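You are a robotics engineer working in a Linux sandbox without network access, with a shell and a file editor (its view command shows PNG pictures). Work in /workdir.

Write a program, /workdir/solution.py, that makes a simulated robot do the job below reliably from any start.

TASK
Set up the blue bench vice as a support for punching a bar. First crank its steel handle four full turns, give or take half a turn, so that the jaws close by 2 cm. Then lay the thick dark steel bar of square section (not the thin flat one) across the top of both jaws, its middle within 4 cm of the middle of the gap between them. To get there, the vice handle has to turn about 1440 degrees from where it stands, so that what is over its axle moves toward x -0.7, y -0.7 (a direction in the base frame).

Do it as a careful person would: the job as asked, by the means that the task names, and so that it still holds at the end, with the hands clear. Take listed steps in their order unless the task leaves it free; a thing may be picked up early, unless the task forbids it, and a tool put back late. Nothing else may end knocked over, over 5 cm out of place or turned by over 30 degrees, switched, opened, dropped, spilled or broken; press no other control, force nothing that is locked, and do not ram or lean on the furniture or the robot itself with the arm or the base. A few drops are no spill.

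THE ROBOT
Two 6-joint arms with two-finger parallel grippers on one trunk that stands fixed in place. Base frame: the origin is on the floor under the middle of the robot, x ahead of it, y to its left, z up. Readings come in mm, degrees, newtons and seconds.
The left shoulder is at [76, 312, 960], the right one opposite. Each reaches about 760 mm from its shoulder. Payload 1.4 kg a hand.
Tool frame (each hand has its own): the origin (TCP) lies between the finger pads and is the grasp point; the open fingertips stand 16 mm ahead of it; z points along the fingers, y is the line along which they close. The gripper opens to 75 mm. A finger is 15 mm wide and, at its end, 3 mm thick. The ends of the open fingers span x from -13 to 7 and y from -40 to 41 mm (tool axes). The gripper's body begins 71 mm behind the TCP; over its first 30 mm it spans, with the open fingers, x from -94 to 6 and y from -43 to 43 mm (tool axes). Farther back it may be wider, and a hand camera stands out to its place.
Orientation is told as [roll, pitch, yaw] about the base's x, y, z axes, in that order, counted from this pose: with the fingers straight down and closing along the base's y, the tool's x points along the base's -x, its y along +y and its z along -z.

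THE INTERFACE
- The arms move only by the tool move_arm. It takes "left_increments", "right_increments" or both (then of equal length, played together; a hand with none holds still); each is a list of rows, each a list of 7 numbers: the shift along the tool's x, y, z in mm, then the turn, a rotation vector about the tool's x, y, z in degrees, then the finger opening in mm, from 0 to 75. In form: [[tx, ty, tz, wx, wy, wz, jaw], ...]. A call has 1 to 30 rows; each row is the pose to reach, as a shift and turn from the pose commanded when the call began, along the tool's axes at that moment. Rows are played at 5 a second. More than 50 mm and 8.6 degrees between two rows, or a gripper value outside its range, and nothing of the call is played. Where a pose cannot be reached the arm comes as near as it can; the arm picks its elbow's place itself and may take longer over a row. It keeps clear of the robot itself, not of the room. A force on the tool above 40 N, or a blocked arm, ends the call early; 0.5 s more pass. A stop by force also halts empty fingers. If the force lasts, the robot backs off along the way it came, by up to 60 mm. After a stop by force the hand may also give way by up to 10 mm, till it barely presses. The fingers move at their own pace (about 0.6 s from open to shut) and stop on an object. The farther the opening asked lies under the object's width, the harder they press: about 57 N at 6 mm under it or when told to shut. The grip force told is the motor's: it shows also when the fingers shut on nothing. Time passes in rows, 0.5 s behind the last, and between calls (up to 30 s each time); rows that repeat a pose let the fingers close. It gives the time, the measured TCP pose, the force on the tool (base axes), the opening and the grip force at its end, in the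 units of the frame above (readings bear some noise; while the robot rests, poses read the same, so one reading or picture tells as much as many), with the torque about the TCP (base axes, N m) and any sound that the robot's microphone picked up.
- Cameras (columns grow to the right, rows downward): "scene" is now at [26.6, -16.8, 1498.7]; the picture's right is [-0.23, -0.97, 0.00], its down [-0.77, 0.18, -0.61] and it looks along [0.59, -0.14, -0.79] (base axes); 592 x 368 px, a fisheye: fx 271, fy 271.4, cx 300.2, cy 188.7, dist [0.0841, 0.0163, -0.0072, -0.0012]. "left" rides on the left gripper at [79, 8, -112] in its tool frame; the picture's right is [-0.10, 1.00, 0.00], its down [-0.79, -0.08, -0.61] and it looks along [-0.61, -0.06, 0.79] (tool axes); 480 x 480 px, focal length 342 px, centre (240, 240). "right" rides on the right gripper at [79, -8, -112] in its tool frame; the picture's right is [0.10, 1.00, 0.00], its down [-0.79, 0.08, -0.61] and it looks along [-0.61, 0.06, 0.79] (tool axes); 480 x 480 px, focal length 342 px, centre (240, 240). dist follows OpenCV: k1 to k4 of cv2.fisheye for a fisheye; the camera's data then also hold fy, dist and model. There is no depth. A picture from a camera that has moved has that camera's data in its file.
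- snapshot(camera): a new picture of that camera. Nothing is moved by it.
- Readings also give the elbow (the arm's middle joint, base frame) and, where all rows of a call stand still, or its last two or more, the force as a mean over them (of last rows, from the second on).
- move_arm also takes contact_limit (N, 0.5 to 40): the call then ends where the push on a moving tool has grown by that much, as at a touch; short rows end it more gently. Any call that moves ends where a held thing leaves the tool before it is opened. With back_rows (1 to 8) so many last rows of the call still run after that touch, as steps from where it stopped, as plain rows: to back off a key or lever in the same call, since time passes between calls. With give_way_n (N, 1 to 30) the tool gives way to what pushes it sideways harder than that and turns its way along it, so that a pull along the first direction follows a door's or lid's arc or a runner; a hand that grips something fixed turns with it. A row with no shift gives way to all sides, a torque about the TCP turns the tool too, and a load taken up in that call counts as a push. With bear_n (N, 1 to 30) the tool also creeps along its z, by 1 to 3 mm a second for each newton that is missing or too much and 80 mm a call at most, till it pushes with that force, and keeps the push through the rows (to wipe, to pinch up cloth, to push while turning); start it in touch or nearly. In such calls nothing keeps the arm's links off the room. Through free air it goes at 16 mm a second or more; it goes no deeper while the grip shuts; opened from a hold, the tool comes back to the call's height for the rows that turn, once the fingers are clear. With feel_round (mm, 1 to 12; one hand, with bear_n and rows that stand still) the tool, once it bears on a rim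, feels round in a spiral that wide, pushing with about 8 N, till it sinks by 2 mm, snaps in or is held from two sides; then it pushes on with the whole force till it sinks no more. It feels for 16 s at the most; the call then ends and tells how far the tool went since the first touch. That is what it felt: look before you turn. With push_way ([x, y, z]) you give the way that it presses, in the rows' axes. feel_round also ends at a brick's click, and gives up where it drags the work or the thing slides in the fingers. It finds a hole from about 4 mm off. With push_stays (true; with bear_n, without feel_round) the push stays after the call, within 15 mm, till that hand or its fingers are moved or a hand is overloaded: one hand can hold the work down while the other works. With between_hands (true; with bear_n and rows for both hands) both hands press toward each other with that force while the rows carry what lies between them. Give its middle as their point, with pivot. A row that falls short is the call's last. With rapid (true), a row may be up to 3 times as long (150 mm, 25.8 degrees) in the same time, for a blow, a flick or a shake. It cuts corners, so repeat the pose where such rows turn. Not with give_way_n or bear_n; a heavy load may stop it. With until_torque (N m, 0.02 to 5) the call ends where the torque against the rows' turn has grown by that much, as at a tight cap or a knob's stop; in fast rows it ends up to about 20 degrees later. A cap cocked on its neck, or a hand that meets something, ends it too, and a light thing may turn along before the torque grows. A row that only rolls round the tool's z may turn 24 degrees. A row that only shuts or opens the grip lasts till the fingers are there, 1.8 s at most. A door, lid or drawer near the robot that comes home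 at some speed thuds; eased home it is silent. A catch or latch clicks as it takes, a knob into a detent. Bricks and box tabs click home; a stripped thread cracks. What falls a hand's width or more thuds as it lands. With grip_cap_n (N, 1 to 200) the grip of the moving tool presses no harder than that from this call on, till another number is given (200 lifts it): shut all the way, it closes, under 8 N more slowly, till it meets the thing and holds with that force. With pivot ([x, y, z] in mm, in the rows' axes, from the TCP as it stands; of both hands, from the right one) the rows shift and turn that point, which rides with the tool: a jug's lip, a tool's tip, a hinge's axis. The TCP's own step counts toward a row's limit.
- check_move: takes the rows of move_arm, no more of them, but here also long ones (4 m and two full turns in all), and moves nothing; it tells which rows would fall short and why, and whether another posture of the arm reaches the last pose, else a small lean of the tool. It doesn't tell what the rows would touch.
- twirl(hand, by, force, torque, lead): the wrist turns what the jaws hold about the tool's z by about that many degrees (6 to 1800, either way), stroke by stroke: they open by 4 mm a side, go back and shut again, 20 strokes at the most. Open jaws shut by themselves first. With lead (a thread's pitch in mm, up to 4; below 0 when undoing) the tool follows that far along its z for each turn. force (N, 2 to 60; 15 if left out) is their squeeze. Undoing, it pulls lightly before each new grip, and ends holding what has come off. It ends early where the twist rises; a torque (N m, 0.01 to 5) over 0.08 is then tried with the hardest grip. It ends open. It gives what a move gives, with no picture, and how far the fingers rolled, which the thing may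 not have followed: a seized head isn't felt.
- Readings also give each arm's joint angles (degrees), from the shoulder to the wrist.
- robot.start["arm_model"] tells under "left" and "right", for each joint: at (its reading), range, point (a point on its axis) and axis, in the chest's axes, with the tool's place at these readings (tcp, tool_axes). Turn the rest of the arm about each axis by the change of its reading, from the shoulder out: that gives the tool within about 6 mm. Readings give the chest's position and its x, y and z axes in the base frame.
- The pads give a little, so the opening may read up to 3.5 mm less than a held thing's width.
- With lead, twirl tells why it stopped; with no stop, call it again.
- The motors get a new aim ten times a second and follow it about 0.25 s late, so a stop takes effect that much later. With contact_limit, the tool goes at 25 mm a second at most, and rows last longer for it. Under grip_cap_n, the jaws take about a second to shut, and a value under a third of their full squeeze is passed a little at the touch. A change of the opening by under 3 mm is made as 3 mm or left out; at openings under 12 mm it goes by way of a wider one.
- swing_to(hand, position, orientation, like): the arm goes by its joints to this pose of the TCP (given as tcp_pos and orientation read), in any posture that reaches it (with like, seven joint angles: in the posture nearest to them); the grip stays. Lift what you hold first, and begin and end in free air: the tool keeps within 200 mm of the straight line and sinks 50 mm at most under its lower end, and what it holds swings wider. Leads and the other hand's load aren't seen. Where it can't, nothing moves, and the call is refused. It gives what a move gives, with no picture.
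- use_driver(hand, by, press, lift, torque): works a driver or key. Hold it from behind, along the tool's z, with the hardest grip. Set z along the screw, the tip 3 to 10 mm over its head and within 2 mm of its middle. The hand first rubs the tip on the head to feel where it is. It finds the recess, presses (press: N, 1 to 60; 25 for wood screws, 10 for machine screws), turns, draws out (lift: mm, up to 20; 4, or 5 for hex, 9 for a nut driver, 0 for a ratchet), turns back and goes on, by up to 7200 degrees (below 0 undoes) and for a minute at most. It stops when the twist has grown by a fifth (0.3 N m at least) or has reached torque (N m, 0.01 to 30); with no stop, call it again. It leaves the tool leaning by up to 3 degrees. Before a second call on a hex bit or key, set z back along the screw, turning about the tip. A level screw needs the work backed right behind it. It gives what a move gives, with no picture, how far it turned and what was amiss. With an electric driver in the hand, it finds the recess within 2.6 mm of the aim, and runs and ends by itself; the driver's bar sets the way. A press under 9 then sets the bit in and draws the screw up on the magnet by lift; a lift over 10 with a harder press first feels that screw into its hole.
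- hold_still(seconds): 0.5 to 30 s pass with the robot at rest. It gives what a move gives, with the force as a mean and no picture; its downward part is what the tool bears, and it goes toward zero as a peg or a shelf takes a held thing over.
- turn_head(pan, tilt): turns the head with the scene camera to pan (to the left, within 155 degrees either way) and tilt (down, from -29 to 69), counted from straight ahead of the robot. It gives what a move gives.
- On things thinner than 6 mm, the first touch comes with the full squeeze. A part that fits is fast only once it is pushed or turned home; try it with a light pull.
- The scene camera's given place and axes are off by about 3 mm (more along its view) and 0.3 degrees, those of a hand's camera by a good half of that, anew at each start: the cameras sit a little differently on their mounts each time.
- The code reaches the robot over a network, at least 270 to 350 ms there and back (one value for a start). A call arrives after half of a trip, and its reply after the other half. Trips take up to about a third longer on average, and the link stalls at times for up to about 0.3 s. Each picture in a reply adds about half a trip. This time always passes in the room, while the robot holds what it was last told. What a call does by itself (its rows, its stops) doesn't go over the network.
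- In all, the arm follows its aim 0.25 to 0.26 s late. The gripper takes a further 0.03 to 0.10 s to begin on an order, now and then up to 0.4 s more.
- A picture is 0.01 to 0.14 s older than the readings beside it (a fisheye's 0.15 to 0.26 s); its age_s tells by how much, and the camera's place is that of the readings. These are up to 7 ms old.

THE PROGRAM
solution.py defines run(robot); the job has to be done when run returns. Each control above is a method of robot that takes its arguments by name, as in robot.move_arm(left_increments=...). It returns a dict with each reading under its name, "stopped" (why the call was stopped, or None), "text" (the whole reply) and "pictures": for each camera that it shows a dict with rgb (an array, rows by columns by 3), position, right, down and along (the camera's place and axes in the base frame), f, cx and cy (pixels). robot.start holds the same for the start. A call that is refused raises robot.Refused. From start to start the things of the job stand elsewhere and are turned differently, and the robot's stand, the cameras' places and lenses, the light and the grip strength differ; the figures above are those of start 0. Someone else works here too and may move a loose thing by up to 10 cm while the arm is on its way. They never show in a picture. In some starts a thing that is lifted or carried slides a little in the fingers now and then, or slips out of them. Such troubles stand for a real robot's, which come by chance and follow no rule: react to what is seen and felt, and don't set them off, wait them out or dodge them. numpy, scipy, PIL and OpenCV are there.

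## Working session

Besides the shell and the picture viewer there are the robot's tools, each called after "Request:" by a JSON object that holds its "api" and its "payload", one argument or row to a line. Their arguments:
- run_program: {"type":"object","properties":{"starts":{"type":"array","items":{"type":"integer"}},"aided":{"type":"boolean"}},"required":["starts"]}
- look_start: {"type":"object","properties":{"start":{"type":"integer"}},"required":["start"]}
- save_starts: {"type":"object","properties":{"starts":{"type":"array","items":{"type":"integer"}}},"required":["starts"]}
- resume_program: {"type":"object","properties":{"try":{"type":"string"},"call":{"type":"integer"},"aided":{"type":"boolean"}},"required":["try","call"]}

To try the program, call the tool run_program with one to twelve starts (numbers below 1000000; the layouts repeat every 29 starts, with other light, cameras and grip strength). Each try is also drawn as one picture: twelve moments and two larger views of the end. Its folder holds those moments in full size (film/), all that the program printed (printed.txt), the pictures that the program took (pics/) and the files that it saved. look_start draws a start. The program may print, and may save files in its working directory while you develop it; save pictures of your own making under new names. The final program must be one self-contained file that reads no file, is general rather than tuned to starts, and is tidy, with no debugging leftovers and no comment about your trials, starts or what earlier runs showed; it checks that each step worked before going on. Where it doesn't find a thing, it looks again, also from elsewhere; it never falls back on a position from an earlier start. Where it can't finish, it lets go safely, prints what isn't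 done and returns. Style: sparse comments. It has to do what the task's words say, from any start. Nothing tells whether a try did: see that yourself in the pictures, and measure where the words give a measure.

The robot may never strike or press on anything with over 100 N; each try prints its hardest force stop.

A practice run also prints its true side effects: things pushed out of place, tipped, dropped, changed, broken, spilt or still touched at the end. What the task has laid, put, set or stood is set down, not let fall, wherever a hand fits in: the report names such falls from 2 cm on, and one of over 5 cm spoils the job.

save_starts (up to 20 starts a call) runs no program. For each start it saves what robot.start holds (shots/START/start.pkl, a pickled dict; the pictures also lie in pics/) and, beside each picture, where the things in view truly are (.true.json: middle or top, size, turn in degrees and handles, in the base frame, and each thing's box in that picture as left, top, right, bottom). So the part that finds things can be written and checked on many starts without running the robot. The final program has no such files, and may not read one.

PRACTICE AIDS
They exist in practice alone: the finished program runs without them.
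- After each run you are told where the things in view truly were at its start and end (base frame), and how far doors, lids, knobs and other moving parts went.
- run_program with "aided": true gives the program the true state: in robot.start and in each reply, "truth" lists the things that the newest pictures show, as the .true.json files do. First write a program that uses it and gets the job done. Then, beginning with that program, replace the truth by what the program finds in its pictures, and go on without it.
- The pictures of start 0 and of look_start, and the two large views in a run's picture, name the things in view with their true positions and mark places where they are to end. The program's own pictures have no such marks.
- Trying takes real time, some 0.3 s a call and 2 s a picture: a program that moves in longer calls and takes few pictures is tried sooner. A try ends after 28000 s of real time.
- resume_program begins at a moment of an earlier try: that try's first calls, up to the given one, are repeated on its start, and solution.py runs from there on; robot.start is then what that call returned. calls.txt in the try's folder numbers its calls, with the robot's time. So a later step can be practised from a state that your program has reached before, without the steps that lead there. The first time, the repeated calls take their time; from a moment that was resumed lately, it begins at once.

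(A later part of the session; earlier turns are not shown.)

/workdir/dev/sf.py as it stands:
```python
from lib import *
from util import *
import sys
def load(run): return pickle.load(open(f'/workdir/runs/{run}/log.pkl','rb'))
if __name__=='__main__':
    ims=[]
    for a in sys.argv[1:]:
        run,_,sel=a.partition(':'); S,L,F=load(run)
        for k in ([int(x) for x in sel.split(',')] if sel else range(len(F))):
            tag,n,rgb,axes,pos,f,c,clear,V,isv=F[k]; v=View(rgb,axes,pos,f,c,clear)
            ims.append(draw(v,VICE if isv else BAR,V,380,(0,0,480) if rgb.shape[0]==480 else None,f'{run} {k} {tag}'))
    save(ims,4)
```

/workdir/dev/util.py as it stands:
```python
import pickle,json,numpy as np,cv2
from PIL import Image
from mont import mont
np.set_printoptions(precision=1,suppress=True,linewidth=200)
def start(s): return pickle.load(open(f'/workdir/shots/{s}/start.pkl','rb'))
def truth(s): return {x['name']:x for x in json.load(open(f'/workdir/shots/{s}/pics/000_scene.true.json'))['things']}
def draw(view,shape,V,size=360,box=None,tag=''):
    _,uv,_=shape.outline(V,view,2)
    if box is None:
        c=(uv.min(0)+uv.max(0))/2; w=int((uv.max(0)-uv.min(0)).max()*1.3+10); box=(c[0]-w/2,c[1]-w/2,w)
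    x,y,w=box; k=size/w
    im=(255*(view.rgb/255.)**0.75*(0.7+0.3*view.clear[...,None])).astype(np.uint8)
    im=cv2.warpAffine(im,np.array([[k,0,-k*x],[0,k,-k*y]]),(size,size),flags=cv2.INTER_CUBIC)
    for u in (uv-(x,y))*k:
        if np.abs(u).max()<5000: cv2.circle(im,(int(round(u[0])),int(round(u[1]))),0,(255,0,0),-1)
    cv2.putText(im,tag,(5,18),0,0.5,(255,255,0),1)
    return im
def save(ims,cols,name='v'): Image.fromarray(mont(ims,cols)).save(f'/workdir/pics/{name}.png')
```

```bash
            TRACE(room, miss, force)
        arm.sag = sag
        arm.follow([self.at(0, phase - way * 15), self.at(-32, phase - way * 15), self.at(-55, 130, 50)], 12)
        return firm

    def turn(self, by):
        """Turn the handle until the count and the jaw's travel both show that many degrees."""
        room = self.room
        self.arm.jaw = 0.0
        room.travel, room.angle = first_travel, first_angle = self.gauge()
        for _ in range(10):
            left = first_angle + by - room.angle
            if abs(left) < 25:
                return
            firm = self.push(left)
            travel, angle = self.gauge()
            room.angle += wrap(angle - room.angle, 180)
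            lost = room.angle - first_angle - (travel - first_travel) * 360 / LEAD
            if abs(lost) > (135 if firm else 90):
                room.angle -= 180 * round(lost / 180)
            room.travel = first_travel + (room.angle - first_angle) * LEAD / 360
        if abs(first_angle + by - room.angle) > 120:
            raise Trouble("the handle has turned %.0f of %.0f degrees" % (room.angle - first_angle, by))


E
cat > src/60_bar.py <<'E'
# ---- the bar ----

BAR_ON_BENCH = BENCH_Z + BAR_SIDE / 2
BAR_ON_JAWS = BENCH_Z + AXLE_HEIGHT + JAW_TOP + BAR_SIDE / 2
GRIP_POINT = np.array([-3.0, 0.0, 7.0])
WIDE_OPEN = 56.0
LAID_WITHIN = 24.0


def gap_middle(room, along=0.0):
    """Where the bar's middle belongs, as (x, y, z, yaw)."""
    middle = room.world([(MOVING_FACE + room.travel + FIXED_FACE) / 2 + along, 0, 0])
    return np.r_[middle[:2], BAR_ON_JAWS, room.yaw]


def jaw_spots(room):
    return [(gap_middle(room, along), (along / 6) ** 2) for along in (0, -10)]


def bench_spots(room):
    """Places near the bench's front edge, where a hand can lean far without its camera touching."""
    return [(np.r_[room.world([BENCH_EDGE + 72, aside, 0])[:2], BAR_ON_BENCH, room.yaw + yaw], 0.0)
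            for aside, yaw in product((-170, -230, -290), (-25, 0, 25))]


def bar_pose(bar):
    return bar[:3], rot(Z, bar[3])


def holds():
    """Poses of the hand in the bar's axes, with the fingertips just over its underside, and their costs."""
    lean, offset = grid(range(-25, 61, 5), (-24, -12, 0, 12))
    R = rot(Y, -lean) @ DOWN
    p = np.outer(offset, X) - R @ GRIP_POINT
    p[:, 2] = 1.5 - BAR_SIDE / 2 - np.minimum(R[:, 2] @ [5, 0, 16], R[:, 2] @ [-11, 0, 16])
    return p, R, (offset / 12) ** 2 + (lean / 40) ** 2


def backed(p, R):
    """The pose from which the hand comes down on the bar."""
    return p + 22 * Z - 28 * R[..., 2], R


def hand_poses(room, arm, bar, hold_p, hold_R, picking, pitches=(0,)):
    """For each hold, the best pose of the hand on a bar lying there, and what it costs."""
    rolls, yaws = ((-12, 0, 12), (-20, -10, 0, 10, 20)) if picking else ((-6, 0, 6), (-12, -6, 0, 6, 12))
    flip, yaw, roll, pitch = grid((0, 180), yaws, rolls, pitches)
    B = rot(Z, bar[3] + flip + yaw) @ rot(X, roll) @ rot(Y, pitch)
    rise = abs(np.sin(np.radians(roll))) * (WIDE_OPEN / 2 - 6 if picking else BAR_SIDE / 2)
    p, R = bar[:3] + np.outer(rise, Z) + apply(B, hold_p[:, None]), B @ hold_R[:, None]
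    q, margin = arm.reach(p, R)
    cost = strain(np.minimum(margin, arm.reach(*backed(p, R))[1] + 3))
    cost += (yaw / (12 if picking else 7)) ** 2 + (roll / (7 if picking else 4)) ** 2 + (pitch / 3) ** 2
    cost = room.cramp(arm, q, cost, 24, jaw=WIDE_OPEN, skip=2 if arm.held is None else 7)
    best = np.arange(len(p)), cost.argmin(1)
    return p[best], R[best], cost[best]


def plan_move(room, arms, bar, whim):
    """Arm, grasp and spots for the next move: onto the jaws, or first to where a hand can take it there."""
    hold_p, hold_R, awkward = holds()
    awkward = awkward + whim(len(awkward))

    def costs(arm, spot, picking):
        return hand_poses(room, arm, spot, hold_p, hold_R, picking)[2]

    laying = {arm: np.min([costs(arm, spot, False) + extra for spot, extra in jaw_spots(room)], 0) for arm in arms}
    ends = [(jaw_spots(room), laying)]
    for spot, _ in bench_spots(room):
        rest = min((awkward + costs(arm, spot, True) + laying[arm]).min() for arm in arms)
        if np.isfinite(rest):
            ends.append(([(spot, 0.0)], {arm: costs(arm, spot, False) + rest + 6 for arm in arms}))
    options = []
    for arm in arms:
        p, R, picking = hand_poses(room, arm, bar, hold_p, hold_R, True)
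        for spots, ending in ends:
            cost = awkward + picking + ending[arm]
            k = cost.argmin()
            options.append((cost[k], arm, (p[k], R[k]), (hold_p[k], hold_R[k]), spots))
    cost, *move = min(options, key=lambda option: option[0])
    if np.isinf(cost):
        raise Trouble("no hand can take the bar from where it lies")
    return move


def inverse_pose(p, R):
    return -R.T @ p, R.T


def find_bar(view, room):
    """The bar as (x, y, z, yaw), on the jaws or on the bench."""
    middle = gap_middle(room)
    for z, guesses, reach in ((BAR_ON_JAWS, [middle[[0, 1, 3]] + yaw * Z for yaw in range(-42, 43, 7)], 26),
                              (BAR_ON_BENCH, dark_strips(view, room), 6)):
        fit = fit_level(view, BAR, z, guesses, reach)
        SHOW("head bar", fit)
        if fit and fit.edges > 0.5 and fit.seen > 0.8 and fit.contrast > (0.1 if z == BAR_ON_BENCH else 0):
            return np.r_[fit.x[:2], z, fit.x[2]]
    return None


def is_laid(room, bar):
    miss = bar - gap_middle(room)
    return np.linalg.norm(miss[:3]) < LAID_WITHIN and abs(wrap(miss[3], 180)) < 22


class Carry:
    """One move of the bar by one hand."""

    def __init__(self, room, arm):
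        self.room, self.arm = room, arm

    def sight(self, bar, slack):
        """Fit the hand's place and the lying bar's to a hand picture; gives the bar's."""
        def place(x):
            return put(BAR.corners, *level_pose(x, bar[2]))

        fit = fit_hand(self.arm.look(), BAR, place, *self.arm.pose, bar[[0, 1, 3]], (6, 6, 4), slack)
        fit = fit.retried(np.outer((-12, 12), np.r_[np.zeros(6), rot(Z, bar[3])[:2, 0], 0]))
        SHOW("bar", fit)
        if fit.edges < 0.5 or fit.seen < 0.4 or np.linalg.norm(fit.x[6:8] - bar[:2]) > 16:
            return None
        self.arm.adopt(fit)
        return np.r_[fit.x[6:8], bar[2], fit.x[8]]

    def check_hold(self):
        """Make sure that the bar is in the hand, and see how it sits there; gives the picture without it."""
        arm = self.arm
        if not BAR_SIDE - 6 < arm.opening < BAR_SIDE + 4:
            raise Trouble("the bar isn't held by its sides")
        view, (p, R) = arm.look(), arm.held

        def pose(x):
            Q = R @ turned(x[:3]) @ R.T
            return GRIP_POINT + Q @ (p + R @ x[3:] - GRIP_POINT), Q @ R

        fit = Fit(view, BAR, lambda x: put(BAR.corners, *pose(x)), np.zeros(6), np.zeros(6),
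                  (2, 12, 2, 15, 2, 5), (10, 8, 6, 4, 3, 2, 1.5, 1, 1))
        fit = fit.retried([(0, tilt, 0, along, 0, 0) for tilt, along in product((-16, -8, 0, 8, 16), (-14, 0, 14))])
        SHOW("hold", fit)
        if fit.edges > 0.45:
            arm.held = pose(fit.x)
        view.hide(put(BAR.corners * [1.05, 1.1, 1.1], *arm.held))
        return view

    def pick(self, bar, grasp, hold):
        room, arm = self.room, self.arm
        arm.jaw = WIDE_OPEN
        middle, axes = bar_pose(bar)
        relative = axes.T @ (grasp[0] - middle), axes.T @ grasp[1]

        def grasp_at(bar):
            middle, axes = bar_pose(bar)
            return middle + axes @ relative[0], axes @ relative[1]

        def extra(p, R, line):
            return ((np.linalg.norm(p - grasp[0], axis=1) / 90) ** 2 + (degrees_off(R[..., 2], grasp[1][:, 2]) / 20) ** 2
                    + short_of(degrees_off(line, Z), 125, 10))

        tilted = grasp[1] @ rot(Y, np.array([-30, -20, -10, 0, 10, 20]))
        for pose in room.viewpoints(arm, tilted, put(BAR.corners, middle, axes), extra)[:2]:
            room.go(arm, *pose)
            seen = self.sight(bar, 1.0)
            if seen is not None:
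                break
        else:
            raise Trouble("the bar is no longer where it was seen")
        room.go(arm, *backed(*grasp_at(seen)))
        arm.settle(*backed(*grasp_at(seen)))
        bar = self.sight(seen, 0.5)
        if bar is None:
            raise Trouble("the bar is no longer under the hand")
        arm.settle(*backed(*grasp_at(bar)))
        sag = arm.sag.copy()
        if not arm.settle(*grasp_at(bar), step=8):
            raise Trouble("the fingers didn't get down beside the bar")
        arm.grip(0.0)
        if not BAR_SIDE - 6 < arm.opening < BAR_SIDE + 4:
            raise Trouble("the fingers didn't close on the bar's sides")
        arm.held, arm.load, arm.sag = inverse_pose(*hold), BAR_WEIGHT, sag
        p, R = arm.pose
        arm.follow([(p + 35 * Z, R)], 8)
        self.check_hold()

    def landing(self, spots):
        """The hand's pose that lays the bar, as it now sits in the fingers, on the best of the spots."""
        hold_p, hold_R = inverse_pose(*self.arm.held)
        options = []
        for spot, extra in spots:
            p, R, cost = hand_poses(self.room, self.arm, spot, hold_p[None], hold_R[None], False, range(-12, 13, 3))
            options.append((cost[0] + extra, p[0], R[0]))
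        cost, p, R = min(options, key=lambda option: option[0])
        if np.isinf(cost):
            raise Trouble("the bar can't be laid flat as it sits in the hand")
        return p, R

    def take_bearings(self, spots):
        """Fit the loaded hand's place to the vice, seen past the bar."""
        room, arm = self.room, self.arm
        landing, R = self.landing(spots)
        pitch, yaw = grid(range(-20, 21, 10), range(-30, 31, 15))
        marks = room.world(grid((room.travel + 18, 108), (-48, 48), (JAW_TOP - 45, JAW_TOP)).T)

        def extra(p, hand, line):
            return (np.linalg.norm(p - landing, axis=1) / 120) ** 2 + (degrees_off(hand[..., 2], R[:, 2]) / 20) ** 2

        for pose in room.viewpoints(arm, rot(Z, yaw) @ R @ rot(Y, pitch), marks, extra, (200, 250, 300))[:2]:
            room.go(arm, *pose)
            if room.sight(arm, self.check_hold(), 1.0):
                return

    def lay(self, spots):
        room, arm = self.room, self.arm
        p, R = self.landing(spots)
        room.go(arm, p + 35 * Z, R)
        self.check_hold()
        p, R = self.landing(spots)
        arm.settle(p + 22 * Z, R, step=10)
        self.set_down(p, R)

    def set_down(self, p, R):
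        """Lower the bar until something bears it, then let go and draw back."""
        arm = self.arm
        arm.follow([(p, R)], 6)
        arm.load = -1.0
        for depth in range(0, 200, 12):
            height = arm.pose[0][2]
            arm.follow([(p - depth * Z, R)], 5)
            TRACE2("down", depth, arm.pose[0] - p)
            if height - arm.pose[0][2] < 3:
                break
        self.let_go()

    def let_go(self):
        arm = self.arm
        arm.held, arm.load = None, 0.0
        p, R = arm.pose
        arm.follow([(p, R)], 8)
        arm.grip(WIDE_OPEN)
        arm.follow([(p + 30 * Z - 10 * R[:, 2], R), (p + 45 * Z - 30 * R[:, 2], R)], 10)

    def give_up(self):
        """Leave the hand empty and clear, with the bar set down on the bench if it is still held."""
        arm = self.arm
        if arm.held is not None and arm.opening > 8:
            try:
                self.lay(bench_spots(self.room))
                return
            except Trouble:
                if arm.opening > 8:
                    self.set_down(*arm.pose)
                    return
        self.let_go()


E
cat > src/90_run.py <<'E'
# ---- the job ----

class Job:
    def __init__(self, robot):
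        self.robot, self.room = robot, None
        self.arms = [Arm(robot, side) for side in ("left", "right")]

    def park(self, arm, out=60.0):
        arm.forget()
        goal = arm.parked(out)
        if abs(goal - arm.q).max() < 8:
            return
        for _ in range(3):
            risen = np.r_[arm.q[0], goal[1:-1], arm.q[-1]]
            if arm.swing(self.room.route(arm, goal) if self.room else [risen, goal]):
                return
            p, R = arm.pose
            arm.follow([(p + 40 * Z - 30 * R[:, 2], R)])

    def views(self):
        """Pictures of the bench from the head, then from the hands."""
        for out, pan, tilt in ((60, 0, 55), (60, -20, 60), (80, 20, 50), (40, 0, 45)):
            for arm in self.arms:
                self.park(arm, out)
            self.robot.turn_head(pan=pan, tilt=tilt)
            yield self.robot.snapshot(camera="scene")["pictures"]["scene"]
        for arm in self.arms:
            for out in (10, -30):
                self.park(arm, out)
                yield self.robot.snapshot(camera=arm.side)["pictures"][arm.side]
            self.park(arm)

    def search(self, find, what):
        for picture in self.views():
            found = find(overhead(picture))
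            if found is not None:
                for arm in self.arms:
                    self.park(arm)
                return found
        raise Trouble("%s isn't to be seen" % what)

    def crank(self):
        self.room = Room(*self.search(find_vice, "the vice").x)
        Crank(self.room, self.arms).turn(360 * TURNS)

    def lay_bar(self):
        room, chance, failures = self.room, np.random.default_rng(0), 0
        for moves_left in range(10, -1, -1):
            bar = self.search(lambda view: find_bar(view, room), "the bar")
            if is_laid(room, bar):
                return
            if not moves_left:
                raise Trouble("the bar doesn't lie across the middle of the jaws")
            arm, grasp, hold, spots = plan_move(room, self.arms, bar, lambda n: failures * chance.random(n))
            carry = Carry(room, arm)
            try:
                carry.pick(bar, grasp, hold)
                if spots[0][0][2] == BAR_ON_JAWS:
                    carry.take_bearings(spots)
                carry.lay(spots)
            except Trouble as trouble:
                print("Trying again:", trouble)
                failures += 1
                carry.give_up()


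def run(robot):
    job = Job(robot)
    undone = "the handle isn't cranked and the bar isn't laid"
    try:
        job.crank()
        undone = "the bar isn't laid"
        job.lay_bar()
        print("Done: the jaws are closed by %d turns and the bar lies across them." % TURNS)
    except (Trouble, robot.Refused) as trouble:
        print("Not done: %s (%s)." % (undone, trouble))
        for arm in job.arms:
            if arm.held is not None:
                Carry(job.room, arm).give_up()
            job.park(arm)
E
cat > dev/harness.py <<'E'

import pickle
np.set_printoptions(precision=1, suppress=True, linewidth=200)
LOG=[]; TRUTH={}; FITS=[]; OUT=open('trace.txt','w'); STATE={}
def say(*a): print('[%d]'%STATE.get('n',0),*a,file=OUT); OUT.flush()
class Proxy:
    def __init__(self,robot): self._r=robot; self.start=robot.start; self.Refused=robot.Refused; self.n=0
    def __getattr__(self,name):
        def call(**kw):
            r=getattr(self._r,name)(**kw); self.n+=1; STATE['n']=self.n
            for t in r.get('truth',[]): TRUTH[t['name']]=t
            LOG.append((name,kw,r))
            extra=[l for l in r['text'].split('\n') if not l.startswith(('time','left_','right_','chest','head pan','taken','left joints allow','right joints allow','stops so'))]
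            if extra: print('NOTE call',self.n,' | '.join(extra)[:200]); say('NOTE',' | '.join(extra)[:300])
            return r
        return call
def now():
    b=TRUTH.get('square steel bar')
    return [TRUTH[k]['now'] for k in ('vice handle','vice jaw') if k in TRUTH]+([b['centre'],b['yaw'],b['tilt']] if b else [])
MISS=[]
def TRACE(c,miss,force): MISS.append(np.r_[c.angle,miss,force[1:],(now() or [0])[0]])
TRACE2=say
def wrapm(cls,name,after):
    f=getattr(cls,name)
    def g(self,*a,**k):
        r=f(self,*a,**k); after(self,r,*a,**k); return r
    setattr(cls,name,g)
def SHOW(tag,fit):
    if fit is None: say(tag,'NONE'); return
    say(tag,'#%d'%len(FITS),fit.x,'e%.2f c%.2f s%.2f sc%.2f'%(fit.edges,fit.contrast,fit.seen,fit.score),now())
    v=fit.view; FITS.append((tag,len(LOG),v.rgb,v.axes,v.position,v.f,v.centre,v.clear>0.5,v.local(fit.place(fit.x)),fit.shape is VICE))
_retried=Fit.retried
def retried(s,c): STATE['fit']=_retried(s,c); return STATE['fit']
Fit.retried=retried
wrapm(Room,'sight',lambda s,r,*a,**k:SHOW('vice' if r else 'vice REJECTED',STATE['fit']))
_fv=find_vice
def find_vice(v): r=_fv(v); SHOW('head vice',r); return r
_pm=plan_move
def plan_move(room,*a):
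    r=_pm(room,*a); say('plan',r[0].side,'hold',r[2][0],'lean %.0f'%np.degrees(np.arcsin(r[2][1][0,2])),'q',*r[0].reach(*r[1]),'to',room.local(r[3][0][0][:3]),'%.0f'%(r[3][0][0][3]-room.yaw)); return r
wrapm(Crank,'__init__',lambda s,r,*a:say('stance',s.arm.side,100*s.room.axes.T@s.R@FINGER_FORWARD[0],100*s.room.axes.T@s.R@X))
wrapm(Arm,'settle',lambda s,r,p,R,**k:say('settle',r,'miss',p-s.pose[0],rotvec(R@s.pose[1].T),'sag',s.sag,s.droop,'err',s.shift,rotvec(s.twist)))
wrapm(Arm,'grip',lambda s,r,j:say('grip',j,s.opening,s.pose[0]))
def pushed(s,r,*a):
    M=np.array(MISS[2:] or [np.zeros(7)]); say('push',r,'n',len(MISS),'angle %.0f'%s.room.angle,'miss min',M[:,1:4].min(0),'max',M[:,1:4].max(0),'force',M[:,4:6].min(0),M[:,4:6].max(0),now())
    if not r: say('\n',np.array(MISS[-6:]))
    LOG.append(('miss',None,list(MISS))); MISS.clear()
wrapm(Crank,'push',pushed)
_run=run
def run(robot):
    try: _run(Proxy(robot))
    finally: pickle.dump((robot.start,LOG,FITS),open('log.pkl','wb'))
E
bash dev/build.sh; cd dev; cat > t_plan.py <<'E'
from lib import *
from util import *
import time,sys
class Rb:
    def __init__(s,d): s.start=d
for s in range(29):
    d=start(s); T=truth(s); h=T['vice handle']; room=Room(*h['pivot'][:2],heading(h['axis']))
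    arms=[Arm(Rb(d),x) for x in ('left','right')]; t0=time.time()
    arm,R=crank_stance(room,arms)
    out='%2d %s %s %s |'%(s,arm.side[0],np.round(100*room.axes.T@R@FINGER_FORWARD[0]),np.round(100*room.axes.T@R@X))
    b=T['square steel bar']; bar=np.r_[b['centre'],b['yaw']]; room.travel=20
    for k in range(2):
        try: arm,grasp,hold,spots=plan_move(room,arms,bar,np.zeros)
        except Trouble as e: out+=str(e); break
        q,m=arm.reach(*grasp); rel=rot(Z,bar[3]).T@grasp[1]@hold[1].T
        out+=' %s lean %d off %d m %d sl %d/%d cl %d -> %s %d |'%(arm.side[0],np.degrees(np.arcsin(hold[1][0,2])).round(),(hold[0]+hold[1]@GRIP_POINT)[0].round(),m,wrap(heading(rel[:,0]),180).round(),np.degrees(np.arcsin(rel[2,1])).round(),room.clearance(arm,q,56,2),room.local(spots[0][0][:3])[:2].round(),spots[0][0][3]-room.yaw)
        bar=spots[0][0]
        if bar[2]>800: break
    print(out,'%.1fs'%(time.time()-t0))
E
python t_plan.py
```

```text
 0 l [ 94.  -8. -34.] [ 25. -96.  15.] | r lean 0 off 0 m 25 sl 0/0 cl 23 -> [ 128. -290.] -25 | l lean 35 off 0 m 38 sl 0/0 cl 26 -> [73. -0.] 0 | 1.6s
 1 l [ 94.  -8. -34.] [ 25. -96.  15.] | l lean 35 off 0 m 40 sl 0/0 cl 26 -> [73. -0.] 0 | 0.6s
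 2 l [ 93. -16. -34.] [ 26. -89.  37.] | r lean 15 off 0 m 20 sl 0/0 cl 26 -> [ 128. -170.] 0 | l lean 25 off 0 m 46 sl 0/0 cl 27 -> [73. -0.] 0 | 1.2s
 3 l [ 94.  -8. -34.] [ 25. -96.  15.] | l lean 55 off 0 m 58 sl 20/0 cl 19 -> [73. -0.] 0 | 0.6s
 4 l [ 93. -16. -34.] [ 26. -89.  37.] | r lean 20 off 0 m 29 sl 0/0 cl 27 -> [ 128. -170.] 0 | l lean 30 off 0 m 31 sl 0/0 cl 27 -> [73. -0.] 0 | 1.1s
 5 l [ 94.  -8. -34.] [ 25. -96.  15.] | l lean 40 off 0 m 26 sl 0/0 cl 25 -> [73. -0.] 0 | 0.7s
 6 l [ 94.  -8. -34.] [ 25. -96.  15.] | l lean 35 off 0 m 41 sl 0/0 cl 26 -> [73. -0.] 0 | 0.7s
 7 l [ 95.  -0. -30.] [ 32. -93.  16.] | l lean 45 off 0 m 17 sl 0/0 cl 24 -> [73. -0.] 0 | 0.6s
 8 l [ 93. -16. -34.] [ 26. -89.  37.] | l lean 30 off 0 m 27 sl 0/0 cl 27 -> [73. -0.] 0 | 0.7s
 9 l [ 95.  -0. -30.] [ 32. -93.  16.] | r lean 0 off 0 m 31 sl 0/0 cl 23 -> [ 128. -290.] 25 | l lean 45 off 0 m 27 sl 0/0 cl 24 -> [73. -0.] 0 | 1.0s
10 r [ 96.  26. -13.] [ 51. -57.  64.] | r lean -20 off 0 m 34 sl 0/0 cl 20 -> [73. -0.] 0 | 0.6s
11 l [ 95.  -0. -30.] [ 32. -93.  16.] | r lean 0 off 0 m 24 sl 0/0 cl 23 -> [ 128. -230.] -25 | l lean 45 off 0 m 27 sl 0/0 cl 24 -> [73. -0.] 0 | 0.9s
12 l [ 93. -16. -34.] [ 26. -89.  37.] | l lean 25 off 0 m 18 sl 0/0 cl 27 -> [73. -0.] 0 | 0.7s
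13 l [ 94.  -8. -34.] [ 25. -96.  15.] | r lean 0 off 0 m 40 sl 0/0 cl 23 -> [ 128. -230.] -25 | l lean 35 off 0 m 36 sl 0/0 cl 26 -> [73. -0.] 0 | 1.0s
14 r [ 93.  34. -17.] [ 58. -51.  63.] | r lean 5 off 0 m 26 sl 0/0 cl 24 -> [73. -0.] 0 | 0.6s
15 l [ 94.   8. -34.] [ 41. -90.  15.] | r lean 5 off 0 m 32 sl 0/0 cl 24 -> [ 128. -230.] -25 | l lean 40 off 0 m 18 sl 0/0 cl 26 -> [73. -0.] 0 | 1.0s
16 l [ 95.  -0. -30.] [ 32. -93.  16.] | l lean 50 off -24 m 15 sl -10/0 cl 19 -> [73. -0.] 0 | 0.6s
17 l [ 94.  -8. -34.] [ 25. -96.  15.] | l lean 35 off 0 m 19 sl 0/0 cl 26 -> [73. -0.] 0 | 0.6s
18 l [ 93. -16. -34.] [ 26. -89.  37.] | r lean 0 off 0 m 32 sl 0/0 cl 23 -> [ 128. -290.] -25 | l lean 30 off 0 m 25 sl 0/0 cl 27 -> [73. -0.] 0 | 1.2s
19 l [ 96.  -8. -26.] [ 23. -96.  17.] | l lean 45 off -12 m 19 sl 20/12 cl 19 -> [73. -0.] 0 | 0.9s
20 l [ 95.  -0. -30.] [ 32. -93.  16.] | r lean 5 off 0 m 19 sl 0/0 cl 24 -> [ 128. -230.] -25 | l lean 45 off 0 m 27 sl 0/0 cl 24 -> [73. -0.] 0 | 1.3s
21 l [ 94.  -8. -34.] [ 25. -96.  15.] | l lean 45 off -12 m 13 sl 0/12 cl 20 -> [73. -0.] 0 | 0.6s
22 l [ 95.  -0. -30.] [ 32. -93.  16.] | r lean 15 off 0 m 26 sl 0/0 cl 26 -> [ 128. -230.] -25 | l lean 45 off 0 m 28 sl 0/0 cl 24 -> [73. -0.] 0 | 0.9s
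23 l [ 97.   9. -22.] [ 39. -90.  19.] | r lean 10 off 0 m 29 sl 0/0 cl 25 -> [ 128. -290.] -25 | l lean 60 off 0 m 27 sl 0/0 cl 20 -> [73. -0.] 0 | 0.8s
24 l [ 95.  -0. -30.] [ 32. -93.  16.] | r lean 25 off 0 m 19 sl 10/0 cl 27 -> [ 128. -170.] 25 | l lean 45 off 0 m 30 sl 0/0 cl 24 -> [73. -0.] 0 | 0.9s
25 l [ 94.  -8. -34.] [ 25. -96.  15.] | l lean 40 off 0 m 16 sl 20/12 cl 23 -> [73. -0.] 0 | 0.6s
26 l [ 93. -16. -34.] [ 26. -89.  37.] | l lean 25 off 0 m 45 sl 0/0 cl 27 -> [73. -0.] 0 | 0.7s
27 l [ 94. -25. -22.] [ 29. -58.  76.] | l lean 10 off 0 m 50 sl 0/0 cl 25 -> [73.  0.] 0 | 0.5s
28 l [ 93. -16. -34.] [ 26. -89.  37.] | l lean 25 off 0 m 39 sl 0/0 cl 27 -> [73. -0.] 0 | 0.7s
```

Request:
{"api": "run_program", "payload": {
  "starts": [0,23,10],
  "aided": true
}}

```text
start 0: the program ran to its end; ended at 247 s after 132 calls; force stops 0; side effects: none; picture: runs/009_start0/film.png
truly, at the start (base frame, mm): vice handle middle [550.0, 172.0, 810.0], turned to -0.0 degrees (shut 0.0, open 2448.0); square steel bar middle [507.0, -153.0, 771.0], turned 62.0 degrees; vice jaw middle [610.0, 111.0, 825.0], slid to -0.0 (shut 0.0, open 34.0); work gloves middle [375.0, 729.0, 973.0], turned 35.0 degrees; top tool cabinet drawer middle [219.0, 784.0, 872.0], slid to 0.0 (shut 0.0, open 375.0); second tool cabinet drawer middle [219.0, 784.0, 779.0], slid to 0.0 (shut 0.0, open 375.0); third tool cabinet drawer middle [219.0, 784.0, 685.0], slid to 0.0 (shut 0.0, open 375.0)
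truly, at the end (base frame, mm): vice handle middle [564.0, 158.0, 810.0], turned to 1435.7 degrees (shut 0.0, open 2448.0); square steel bar middle [612.0, 108.0, 899.0], turned 142.0 degrees; vice jaw middle [624.0, 97.0, 825.0], slid to 19.9 (shut 0.0, open 34.0); work gloves middle [375.0, 729.0, 973.0], turned 35.0 degrees; top tool cabinet drawer middle [219.0, 784.0, 872.0], slid to 0.0 (shut 0.0, open 375.0); second tool cabinet drawer middle [219.0, 784.0, 779.0], slid to 0.0 (shut 0.0, open 375.0)
truly, parts that move: vice handle turns from 0 (shut) to 2448 (open) degrees: -0 at the start, -0 to 1435.7 on the way, 1435.7 at the end; vice jaw slides from 0 (shut) to 34 (open) mm: -0 at the start, -0 to 19.9 on the way, 19.9 at the end; top tool cabinet drawer slides from 0 (shut) to 375 (open) mm: 0 at the start, 0 to 0 on the way, 0 at the end; second tool cabinet drawer slides from 0 (shut) to 375 (open) mm: 0 at the start, 0 to 0 on the way, 0 at the end; third tool cabinet drawer slides from 0 (shut) to 375 (open) mm: 0 at the start, 0 to 0 on the way, 0 at the end
Done: the jaws are closed by 4 turns and the bar lies across them.

start 23: the program ran to its end; ended at 157 s after 87 calls; force stops 0; side effects: none; picture: runs/009_start23/film.png
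truly, at the start (base frame, mm): vice handle middle [620.0, 101.0, 810.0], turned to -0.0 degrees (shut 0.0, open 2448.0); square steel bar middle [557.0, -230.0, 771.0], turned 168.0 degrees; vice jaw middle [681.0, 41.0, 825.0], slid to -0.0 (shut 0.0, open 34.0); work gloves middle [446.0, 659.0, 973.0], turned 35.0 degrees; top tool cabinet drawer middle [289.0, 714.0, 872.0], slid to 0.0 (shut 0.0, open 375.0); second tool cabinet drawer middle [289.0, 714.0, 779.0], slid to 0.0 (shut 0.0, open 375.0); third tool cabinet drawer middle [289.0, 714.0, 685.0], slid to 0.0 (shut 0.0, open 375.0)
truly, at the end (base frame, mm): vice handle middle [634.0, 87.0, 810.0], turned to 1445.0 degrees (shut 0.0, open 2448.0); square steel bar middle [557.0, -230.0, 771.0], turned 168.0 degrees; vice jaw middle [695.0, 26.0, 825.0], slid to 20.1 (shut 0.0, open 34.0); top tool cabinet drawer middle [289.0, 714.0, 872.0], slid to 0.0 (shut 0.0, open 375.0); work gloves middle [446.0, 659.0, 973.0], turned 35.0 degrees; ear defenders middle [283.0, 849.0, 1001.0], turned -25.0 degrees; second tool cabinet drawer middle [289.0, 714.0, 779.0], slid to 0.0 (shut 0.0, open 375.0)
truly, parts that move: vice handle turns from 0 (shut) to 2448 (open) degrees: -0 at the start, -0 to 1445 on the way, 1445 at the end; vice jaw slides from 0 (shut) to 34 (open) mm: -0 at the start, -0 to 20.1 on the way, 20.1 at the end; top tool cabinet drawer slides from 0 (shut) to 375 (open) mm: 0 at the start, 0 to 0 on the way, 0 at the end; second tool cabinet drawer slides from 0 (shut) to 375 (open) mm: 0 at the start, 0 to 0 on the way, 0 at the end; third tool cabinet drawer slides from 0 (shut) to 375 (open) mm: 0 at the start, 0 to 0 on the way, 0 at the end
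Not done: the bar isn't laid (no hand can take the bar from where it lies).

start 10: the program ran to its end; ended at 219 s after 115 calls; force stops 0; side effects: none; picture: runs/009_start10/film.png
truly, at the start (base frame, mm): vice handle middle [510.0, -267.0, 810.0], turned to -0.0 degrees (shut 0.0, open 2448.0); square steel bar middle [297.0, -384.0, 771.0], turned 157.0 degrees; vice jaw middle [510.0, -353.0, 825.0], slid to -0.0 (shut 0.0, open 34.0); top tool cabinet drawer middle [709.0, 400.0, 872.0], slid to 0.0 (shut 0.0, open 375.0)
truly, at the end (base frame, mm): vice handle middle [510.0, -287.0, 810.0], turned to 1408.6 degrees (shut 0.0, open 2448.0); square steel bar middle [541.0, -641.0, 777.0], turned 124.0 degrees; vice jaw middle [510.0, -373.0, 825.0], slid to 19.6 (shut 0.0, open 34.0)
truly, parts that move: vice handle turns from 0 (shut) to 2448 (open) degrees: -0 at the start, -0 to 1408.6 on the way, 1408.6 at the end; vice jaw slides from 0 (shut) to 34 (open) mm: -0 at the start, -0 to 19.6 on the way, 19.6 at the end; top tool cabinet drawer slides from 0 (shut) to 375 (open) mm: 0 at the start, 0 to 0 on the way, 0 at the end; degreaser spray trigger turns from 0 (shut) to 20 (open) degrees: -0 at the start, -0 to -0 on the way, -0 at the end
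Not done: the bar isn't laid (no hand can take the bar from where it lies).
```

```bash
cd /workdir; for s in 0 23 10; do echo == $s; cut -c1-190 runs/009_start$s/trace.txt | sed 's/\.0,/,/g; s/\.0\]/]/g; s/   */ /g'; done
```

```text
== 0
[4] head vice #0 [562.3 162.1 -44.9] e0.70 c0.39 s1.00 sc0.90 [-0, -0, [507, -153, 771], 62, 0]
[4] stance left [ 95. -8.3 -30.1] [ 31.8 -86.8 38.3]
[6] vice #1 [ 2. -2.1 1.1 1.3 1.8 1. 1.4 0.2] e0.74 c0.36 s0.95 sc0.92 [-0, -0, [507, -153, 771], 62, 0]
[8] vice #2 [ 0.1 -0.3 -0.4 -0.3 0.9 -0.8 1.2 0.7] e0.74 c0.39 s0.93 sc0.93 [-0, -0, [507, -153, 771], 62, 0]
[10] vice #3 [-0.8 0.5 0.5 -0. -3.9 2.8 1.1 -0.1] e0.70 c0.42 s0.90 sc0.90 [-0, -0, [507, -153, 771], 62, 0]
[13] settle True miss [-0.1 0.3 -0.3] [-0.1 0.2 0. ] sag [ 0.5 -0.8 -2.9] [-0. 0.6 0.2] err [ 1. -1.1 3.1] [ 1.2 -1.9 1.2]
[66] push True n 51 angle 1439 miss min [ -6.1 -7.1 -10.7] max [ 3.5 9.2 13.8] force [0.2 1.5] [3.1 6.7] [1435.7, 19.9, [507, -153, 771], 62, 0]
[68] vice #4 [ 0.8 -0.5 -0.6 -1. 4.2 -2.9 20.7 1436.1] e0.72 c0.38 s0.95 sc0.91 [1435.7, 19.9, [507, -153, 771], 62, 0]
[70] vice #5 [ -0.2 -0.3 -0.1 -1.8 -1.5 -0.6 20.6 1436.3] e0.73 c0.37 s0.97 sc0.92 [1435.7, 19.9, [507, -153, 771], 62, 0]
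[73] head bar #6 [570.8 67.8 -11.2] e0.35 c0.03 s1.00 sc0.37 [1435.7, 19.9, [507, -153, 771], 62, 0]
[73] head bar #7 [ 506.6 -150.3 62.2] e0.81 c0.30 s1.00 sc0.97 [1435.7, 19.9, [507, -153, 771], 62, 0]
[73] plan right hold [-3. 0. 6.5] lean 0 q [ 21.8 63.5 0. 54. 62.5 90. -40.5] 25.511770482772476 to [ 128. -290. -39.] -25
[75] bar #8 [ 0.6 3.9 -2.6 1.4 -2.4 3.5 505.9 -149.3 65.3] e0.83 c0.17 s1.00 sc0.92 [1435.7, 19.9, [507, -153, 771], 62, 0]
[78] settle True miss [ 0.5 0.4 -0.3] [ 0. 0.1 -0.1] sag [-0.3 -0.6 -3. ] [-0.4 0.3 0. ] err [ 1.4 -2.4 3.5] [ 0.6 3.9 -2.6]
[79] bar #9 [ -0.9 0. 0. -1. -0.2 -1.1 507.8 -149. 65.3] e0.82 c0.16 s1.00 sc0.92 [1435.7, 19.9, [507, -153, 771], 62, 0]
[80] settle True miss [-0.3 -0.2 -0.7] [0.3 0.2 0.1] sag [-0.3 -0.6 -3. ] [-0.4 0.3 0. ] err [ 0.4 -2.6 2.3] [-0.3 3.9 -2.6]
[84] settle True miss [-1.5 -0.6 -3.5] [-0.4 0.3 0. ] sag [ -4. -3. -12.7] [0.2 1. 0. ] err [ 0.4 -2.6 2.3] [-0.3 3.9 -2.6]
[85] grip 0.0 21.9 [ 502.4 -149. 779.8]
[87] hold #10 [-0.4 -2.9 1.5 -0.3 2.2 0.1] e0.70 c0.08 s0.50 sc0.75 [1435.7, 19.9, [496, -150, 790], 63, 2]
[89] hold #11 [ 0. -0.1 0. 0.2 0.1 0.6] e0.68 c0.06 s0.51 sc0.71 [1435.7, 19.9, [446, -142, 791], 105, 5]
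[93] settle True miss [1.6 0.7 4.7] [ 0.1 -0.6 -0.2] sag [0.2 0.7 4.9] [-0.2 -0.5 0. ] err [ 0.4 -2.6 2.3] [-0.3 3.9 -2.6]
[95] down 0 [ 2.6 3.5 10.5]
[97] grip 56.0 55.9 [ 454.4 -132.3 788.3]
[101] head bar #12 [571. 67.4 -11. ] e0.35 c0.01 s1.00 sc0.36 [1435.7, 19.9, [451, -139, 771], 105, 0]
[101] head bar #13 [ 450.7 -136. 105.5] e0.83 c0.28 s1.00 sc0.98 [1435.7, 19.9, [451, -139, 771], 105, 0]
[101] plan left hold [-6.5 0. 6.5] lean 35 q [ 45. 61.2 0. 62.4 25.1 73.6 -24.9] 36.594101430618544 to [73.6 -0. 87. ] 0
[103] bar #14 [ 1.6 -3.1 0.4 -0.3 0. 2.6 450.8 -136. 105. ] e0.91 c0.40 s0.91 sc1.11 [1435.7, 19.9, [451, -139, 771], 105, 0]
[106] settle True miss [-0.8 1.1 -2.4] [ 0. 0.3 -0. ] sag [ 1.2 1.7 -2.9] [0.1 0.4 0.1] err [-0.3 0. 2.6] [ 1.6 -3.1 0.4]
[107] bar #15 [ -0.2 -0.2 -0.1 -0.6 -0.8 -1.9 452. -134.6 105.2] e0.91 c0.32 s0.80 sc1.08 [1435.7, 19.9, [451, -139, 771], 105, 0]
[108] settle True miss [ 0. -0.2 0.2] [-0.1 -0.1 -0.1] sag [ 1.2 1.7 -2.9] [0.1 0.4 0.1] err [-0.9 -0.8 0.7] [ 1.4 -3.3 0.3]
[111] settle True miss [-1.6 1.5 -1.2] [0.4 0.3 0.1] sag [-1.1 -0.7 -6.3] [0.2 0.2 0. ] err [-0.9 -0.8 0.7] [ 1.4 -3.3 0.3]
[112] grip 0.0 21.9 [ 450.3 -130.8 778.6]
[114] hold #16 [ 0.1 0.6 0.4 -0.5 0.1 -0.2] e0.91 c0.62 s0.70 sc1.17 [1435.7, 19.9, [447, -132, 781], 105, 3]
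[116] hold #17 [ 0.2 -0.6 0.2 -0.2 0.3 0.7] e0.81 c-0.04 s0.70 sc0.79 [1435.7, 19.9, [586, 117, 919], 150, 1]
[116] vice REJECTED #18 [ 0.9 1.6 0.2 2.2 -1.2 -1.9 21.2 1436.3] e0.78 c0.43 s0.30 sc0.99 [1435.7, 19.9, [586, 117, 919], 150, 1]
[118] hold #19 [ 0.2 -1.3 0.7 -0.2 0.9 1.8] e0.83 c0.51 s0.70 sc1.05 [1435.7, 19.9, [533, 47, 942], 165, 0]
[118] vice #20 [ -0.1 1.2 0.1 2.3 0.8 0.3 21. 1487. ] e0.72 c0.42 s0.54 sc0.93 [1435.7, 19.9, [533, 47, 942], 165, 0]
[120] hold #21 [-0.2 1.8 -1.1 0.4 -1.4 -2.5] e0.91 c0.17 s0.70 sc1.01 [1435.7, 19.9, [608, 107, 932], 134, 1]
[122] settle True miss [-0.9 1.1 1.1] [-0.2 -0.1 0.4] sag [ 3.6 -2.4 8.2] [-0.2 -1.2 -0.1] err [1.4 0.1 1.1] [ 1.3 -2. 0.4]
[124] down 0 [ 0.9 -1.2 -0.1]
[126] grip 56.0 55.9 [611.1 112.4 904.2]
[130] head bar #22 [577.3 112.5 -38.7] e0.39 c0.34 s1.00 sc0.57 [1435.7, 19.9, [612, 108, 899], 142, 0]
[130] head bar #23 [830.2 -15.5 31.6] e0.39 c0.20 s1.00 sc0.51 [1435.7, 19.9, [612, 108, 899], 142, 0]
[132] head bar #24 [614.4 113.4 -38.1] e0.71 c0.10 s1.00 sc0.76 [1435.7, 19.9, [612, 108, 899], 142, 0]
== 23
[4] head vice #0 [636.2 91.1 -45.1] e0.65 c0.38 s1.00 sc0.84 [-0, -0, [557, -230, 771], 168, 0]
[4] stance left [ 97.3 8.5 -21.6] [ 38.7 -90.3 18.8]
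[6] vice #1 [-2. 0.2 0.4 4.1 6. 5.1 0.9 0. ] e0.75 c0.40 s0.91 sc0.94 [-0, -0, [557, -230, 771], 168, 0]
[8] vice #2 [ 1.1 -0.3 -0.6 -7.7 -4.5 1.1 1.2 -0.3] e0.75 c0.39 s0.94 sc0.94 [-0, -0, [557, -230, 771], 168, 0]
[10] vice #3 [-0.5 0.2 -1.2 3. 4.2 -1.9 1. 0.6] e0.72 c0.35 s0.80 sc0.90 [-0, -0, [557, -230, 771], 168, 0]
[13] settle True miss [ 0. 0.3 -0.3] [ 0.1 0.1 -0. ] sag [-0.5 -1.4 -3.5] [0. 0.6 0.2] err [-0.6 5.7 4.3] [-1.3 0.1 -1.5]
[66] push True n 51 angle 1441 miss min [ -8.8 -8.5 -16.8] max [ 3.5 13.3 13.7] force [0.2 1.9] [2.7 7.8] [1445, 20.1, [557, -230, 771], 168, 0]
[68] vice #4 [ -0.6 0.3 1.8 4.2 -0.2 1. 20.7 1445. ] e0.72 c0.40 s0.95 sc0.92 [1445, 20.1, [557, -230, 771], 168, 0]
[70] vice #5 [ 0.7 -0.1 -1. -4.3 -1.2 0.6 21.1 1445.5] e0.76 c0.39 s0.94 sc0.95 [1445, 20.1, [557, -230, 771], 168, 0]
[73] head bar #6 [644.9 21.8 -78.6] e0.33 c0.11 s1.00 sc0.40 [1445, 20.1, [557, -230, 771], 168, 0]
[73] head bar #7 [694.9 77.9 23.4] e0.40 c0.42 s1.00 sc0.60 [1445, 20.1, [557, -230, 771], 168, 0]
[75] head bar #8 [646. 18.7 -72.2] e0.38 c0.09 s1.00 sc0.43 [1445, 20.1, [557, -230, 771], 168, 0]
[75] head bar #9 [784.8 111.3 14.6] e0.47 c0.41 s1.00 sc0.67 [1445, 20.1, [557, -230, 771], 168, 0]
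[79] head bar #10 [665.9 66.1 -10.7] e0.31 c0.12 s1.00 sc0.38 [1445, 20.1, [557, -230, 771], 168, 0]
[79] head bar #11 [ 545.3 -214.7 -2.9] e0.46 c0.25 s1.00 sc0.59 [1445, 20.1, [557, -230, 771], 168, 0]
[83] head bar #12 [642.2 10.7 -0.2] e0.39 c0.04 s1.00 sc0.41 [1445, 20.1, [557, -230, 771], 168, 0]
[83] head bar #13 [778.7 111.1 14.2] e0.48 c0.39 s1.00 sc0.67 [1445, 20.1, [557, -230, 771], 168, 0]
[85] head bar #14 [710.6 35.2 -28.5] e0.49 c0.07 s0.40 sc0.53 [1445, 20.1, [557, -230, 771], 168, 0]
[85] head bar #15 [722.8 68.6 -20.9] e0.56 c0.58 s1.00 sc0.81 [1445, 20.1, [557, -230, 771], 168, 0]
== 10
[4] head vice #0 [ 517.2 -283.7 -89.8] e0.71 c0.37 s1.00 sc0.90 [-0, -0, [297, -384, 771], 157, 0]
[4] stance right [ 95.8 25.7 -13.1] [ 51.1 -57. 64.3]
[6] vice #1 [ 1.3 2.1 -0.1 17.4 -10.6 -11.9 1.4 -0.1] e0.72 c0.38 s0.82 sc0.89 [-0, -0, [297, -384, 771], 157, 0]
[8] vice #2 [ -0. -0.8 -1.2 -5. -1. 2.2 1.9 -36.3] e0.75 c0.32 s0.86 sc0.92 [-0, -0, [297, -384, 771], 157, 0]
[10] vice #3 [-0.7 -0.4 -0.9 -0.3 -0.8 4.4 1.7 0.3] e0.70 c0.42 s0.81 sc0.91 [-0, -0, [297, -384, 771], 157, 0]
[13] settle True miss [ 0. -0.1 -0.3] [ 0.1 -0. 0.2] sag [1.4 0.3 6.2] [ 0.4 -0.6 0.1] err [ 12.1 -12.3 -5.3] [ 0.6 1. -2.2]
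[65] push True n 50 angle 1407 miss min [-4.5 -7.4 -6.3] max [4.5 6.6 9.7] force [1.2 2.3] [4.2 4.6] [1408.6, 19.6, [297, -384, 771], 157, 0]
[67] vice #4 [ 0.4 1.4 2.5 6.2 4. -7.9 20.6 1407.9] e0.72 c0.39 s0.85 sc0.91 [1408.6, 19.6, [297, -384, 771], 157, 0]
[69] vice #5 [ 0.4 -0.8 -1.3 -6.9 -2. 3.1 21.1 1408.2] e0.75 c0.33 s1.00 sc0.92 [1408.6, 19.6, [297, -384, 771], 157, 0]
[72] head bar #6 [ 548.7 -321.1 -97.5] e0.27 c0.06 s1.00 sc0.31 [1408.6, 19.6, [297, -384, 771], 157, 0]
[72] head bar #7 [ 302.9 -382.7 -23.1] e0.90 c0.28 s1.00 sc1.05 [1408.6, 19.6, [297, -384, 771], 157, 0]
[72] plan right hold [-2.4 0. 7.4] lean -5 q [-19.5 27.5 0. 121.8 35.7 89.7 3.6] 52.316198508701916 to [73.8 0. 87. ] 0
[74] bar #8 [ 4.7 6.8 -1.3 12.5 1.8 7.8 297.4 -383.5 -21.5] e0.77 c0.26 s1.00 sc0.89 [1408.6, 19.6, [297, -384, 771], 157, 0]
[76] settle True miss [ 1.4 0.6 -1. ] [-0.3 -0.3 0.4] sag [0. 0. 0.] [0. 0. 0.] err [12.5 1.8 7.8] [ 4.7 6.8 -1.3]
[77] bar #9 [ -0.4 0.1 0.1 -2.6 1.3 1.8 301.9 -385.9 -21.8] e0.80 c0.18 s1.00 sc0.90 [1408.6, 19.6, [297, -384, 771], 157, 0]
[79] settle True miss [0.2 0.6 0.3] [ 0. -0.2 0.2] sag [ 3.3 -1.7 -1. ] [-0. -0.1 0. ] err [9.9 3.1 9.7] [ 4.3 6.9 -1.3]
[83] settle True miss [-5.6 2.4 -5.1] [ 0.9 1. -0.1] sag [-11.2 4.5 -15.2] [0.8 1.4 0.3] err [9.9 3.1 9.7] [ 4.3 6.9 -1.3]
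[84] grip 0.0 21.8 [ 305.5 -387.9 783.6]
[86] hold #10 [ 2. 24.2 2.3 -0.4 2.1 -17.7] e0.44 c0.25 s0.56 sc0.52 [1408.6, 19.6, [300, -387, 796], 157, 2]
[89] hold #11 [ -3.2 40.4 0.5 -11.5 0.3 -24.7] e0.64 c-0.20 s0.47 sc0.41 [1408.6, 19.6, [506, -337, 920], -92, 8]
[89] vice REJECTED #12 [ -4. -1.2 -0.7 -4. -6.6 -19.9 21.7 1414.2] e0.63 c0.29 s0.34 sc0.76 [1408.6, 19.6, [506, -337, 920], -92, 8]
[91] hold #13 [ 1.5 1.5 -0.7 -15.2 -1.7 -3.1] e0.70 c0.07 s0.49 sc0.73 [1408.6, 19.6, [414, -360, 994], -77, 18]
[91] vice #14 [ -0.1 -2.6 -1. -1.6 -11.9 -17.9 21.3 1469.7] e0.64 c0.37 s0.77 sc0.80 [1408.6, 19.6, [414, -360, 994], -77, 18]
[94] hold #15 [ 0.7 5. -1. -27.1 -1.3 4.1] e0.68 c0.30 s0.40 sc0.82 [1408.6, 19.6, [516, -372, 961], 90, 37]
[98] settle True miss [0.5 3.6 0.8] [0.8 0. 0.5] sag [-6.6 -3.6 -8.3] [-1.3 1.9 -0.4] err [ 8.3 -8.9 -8.2] [ 4.3 4.2 -2.2]
[100] down 0 [-1.3 -6.5 14.6]
[101] down 12 [ -0.4 -11.1 6.9]
[102] down 24 [ -0.1 -16.3 -4.4]
[103] down 36 [ 0.2 -20.8 -18.7]
[104] down 48 [ 0.7 -21.6 -28.6]
[105] down 60 [ 1.3 -22.1 -32.8]
[106] down 72 [ 1.7 -22.4 -43.6]
[107] down 84 [ 2.2 -22.6 -44.1]
[109] grip 56.0 55.7 [ 524.2 -438.3 888.7]
[113] head bar #16 [ 524.9 -345. -62.6] e0.26 c0.14 s1.00 sc0.34 [1408.6, 19.6, [541, -641, 777], 124, 6]
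[113] head bar #17 [ 845.2 -632.5 85.4] e0.49 c0.25 s1.00 sc0.62 [1408.6, 19.6, [541, -641, 777], 124, 6]
[115] head bar #18 [ 531.8 -354.5 -66.8] e0.28 c0.16 s1.00 sc0.37 [1408.6, 19.6, [541, -641, 777], 124, 6]
[115] head bar #19 [ 209.3 -735.2 -64.8] e0.55 c0.47 s1.00 sc0.78 [1408.6, 19.6, [541, -641, 777], 124, 6]
```

View /workdir/runs/009_start10/film.png

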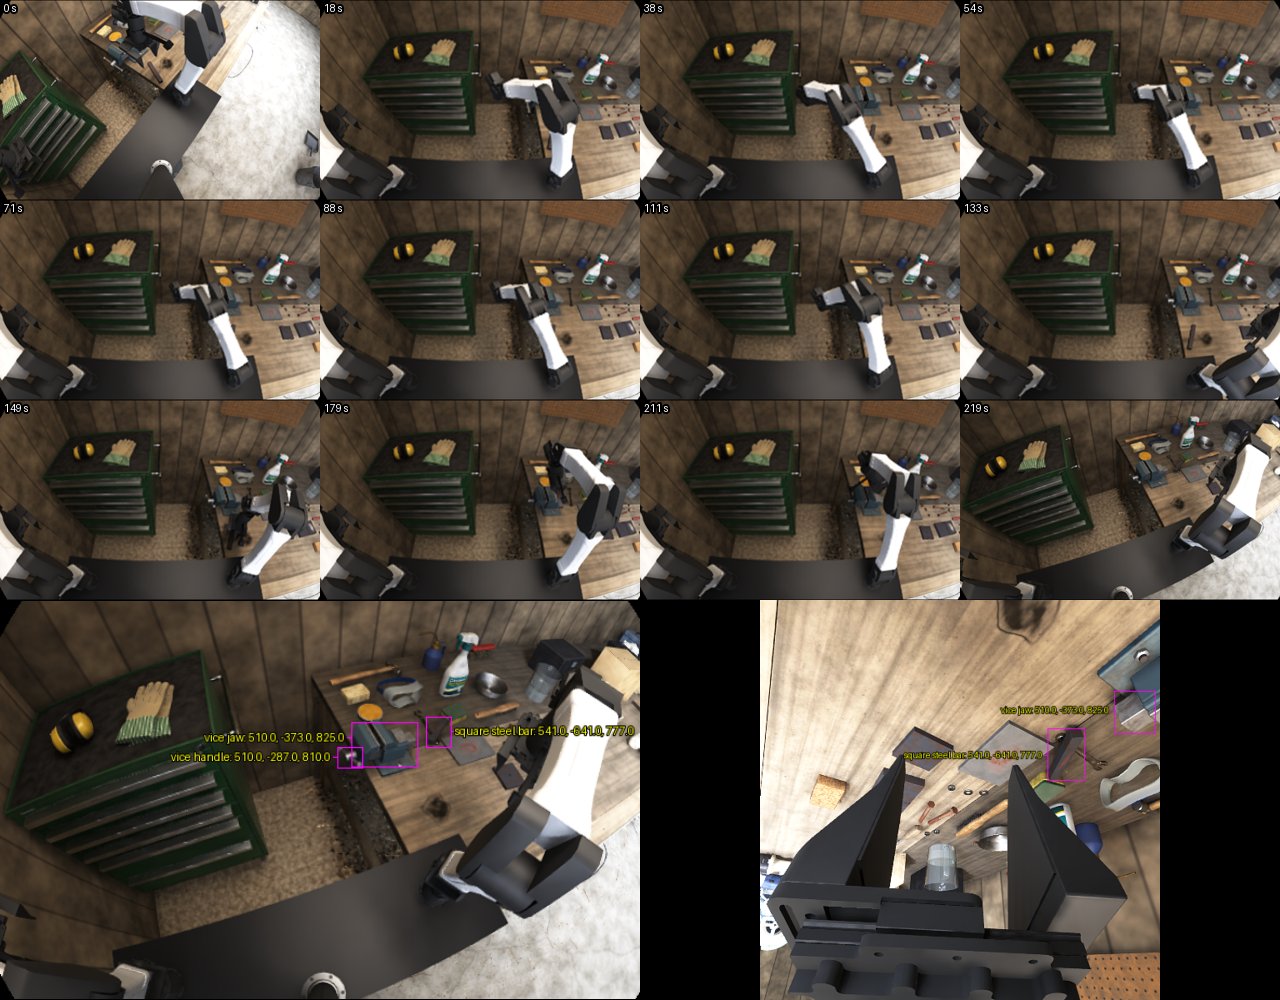

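```bash
cd /workdir/dev; python sf.py 009_start10:2,8,9,10,11,15 009_start0:10,14,15,16,17,18,20,22,24 009_start23:11
```

```text
(no output)
```

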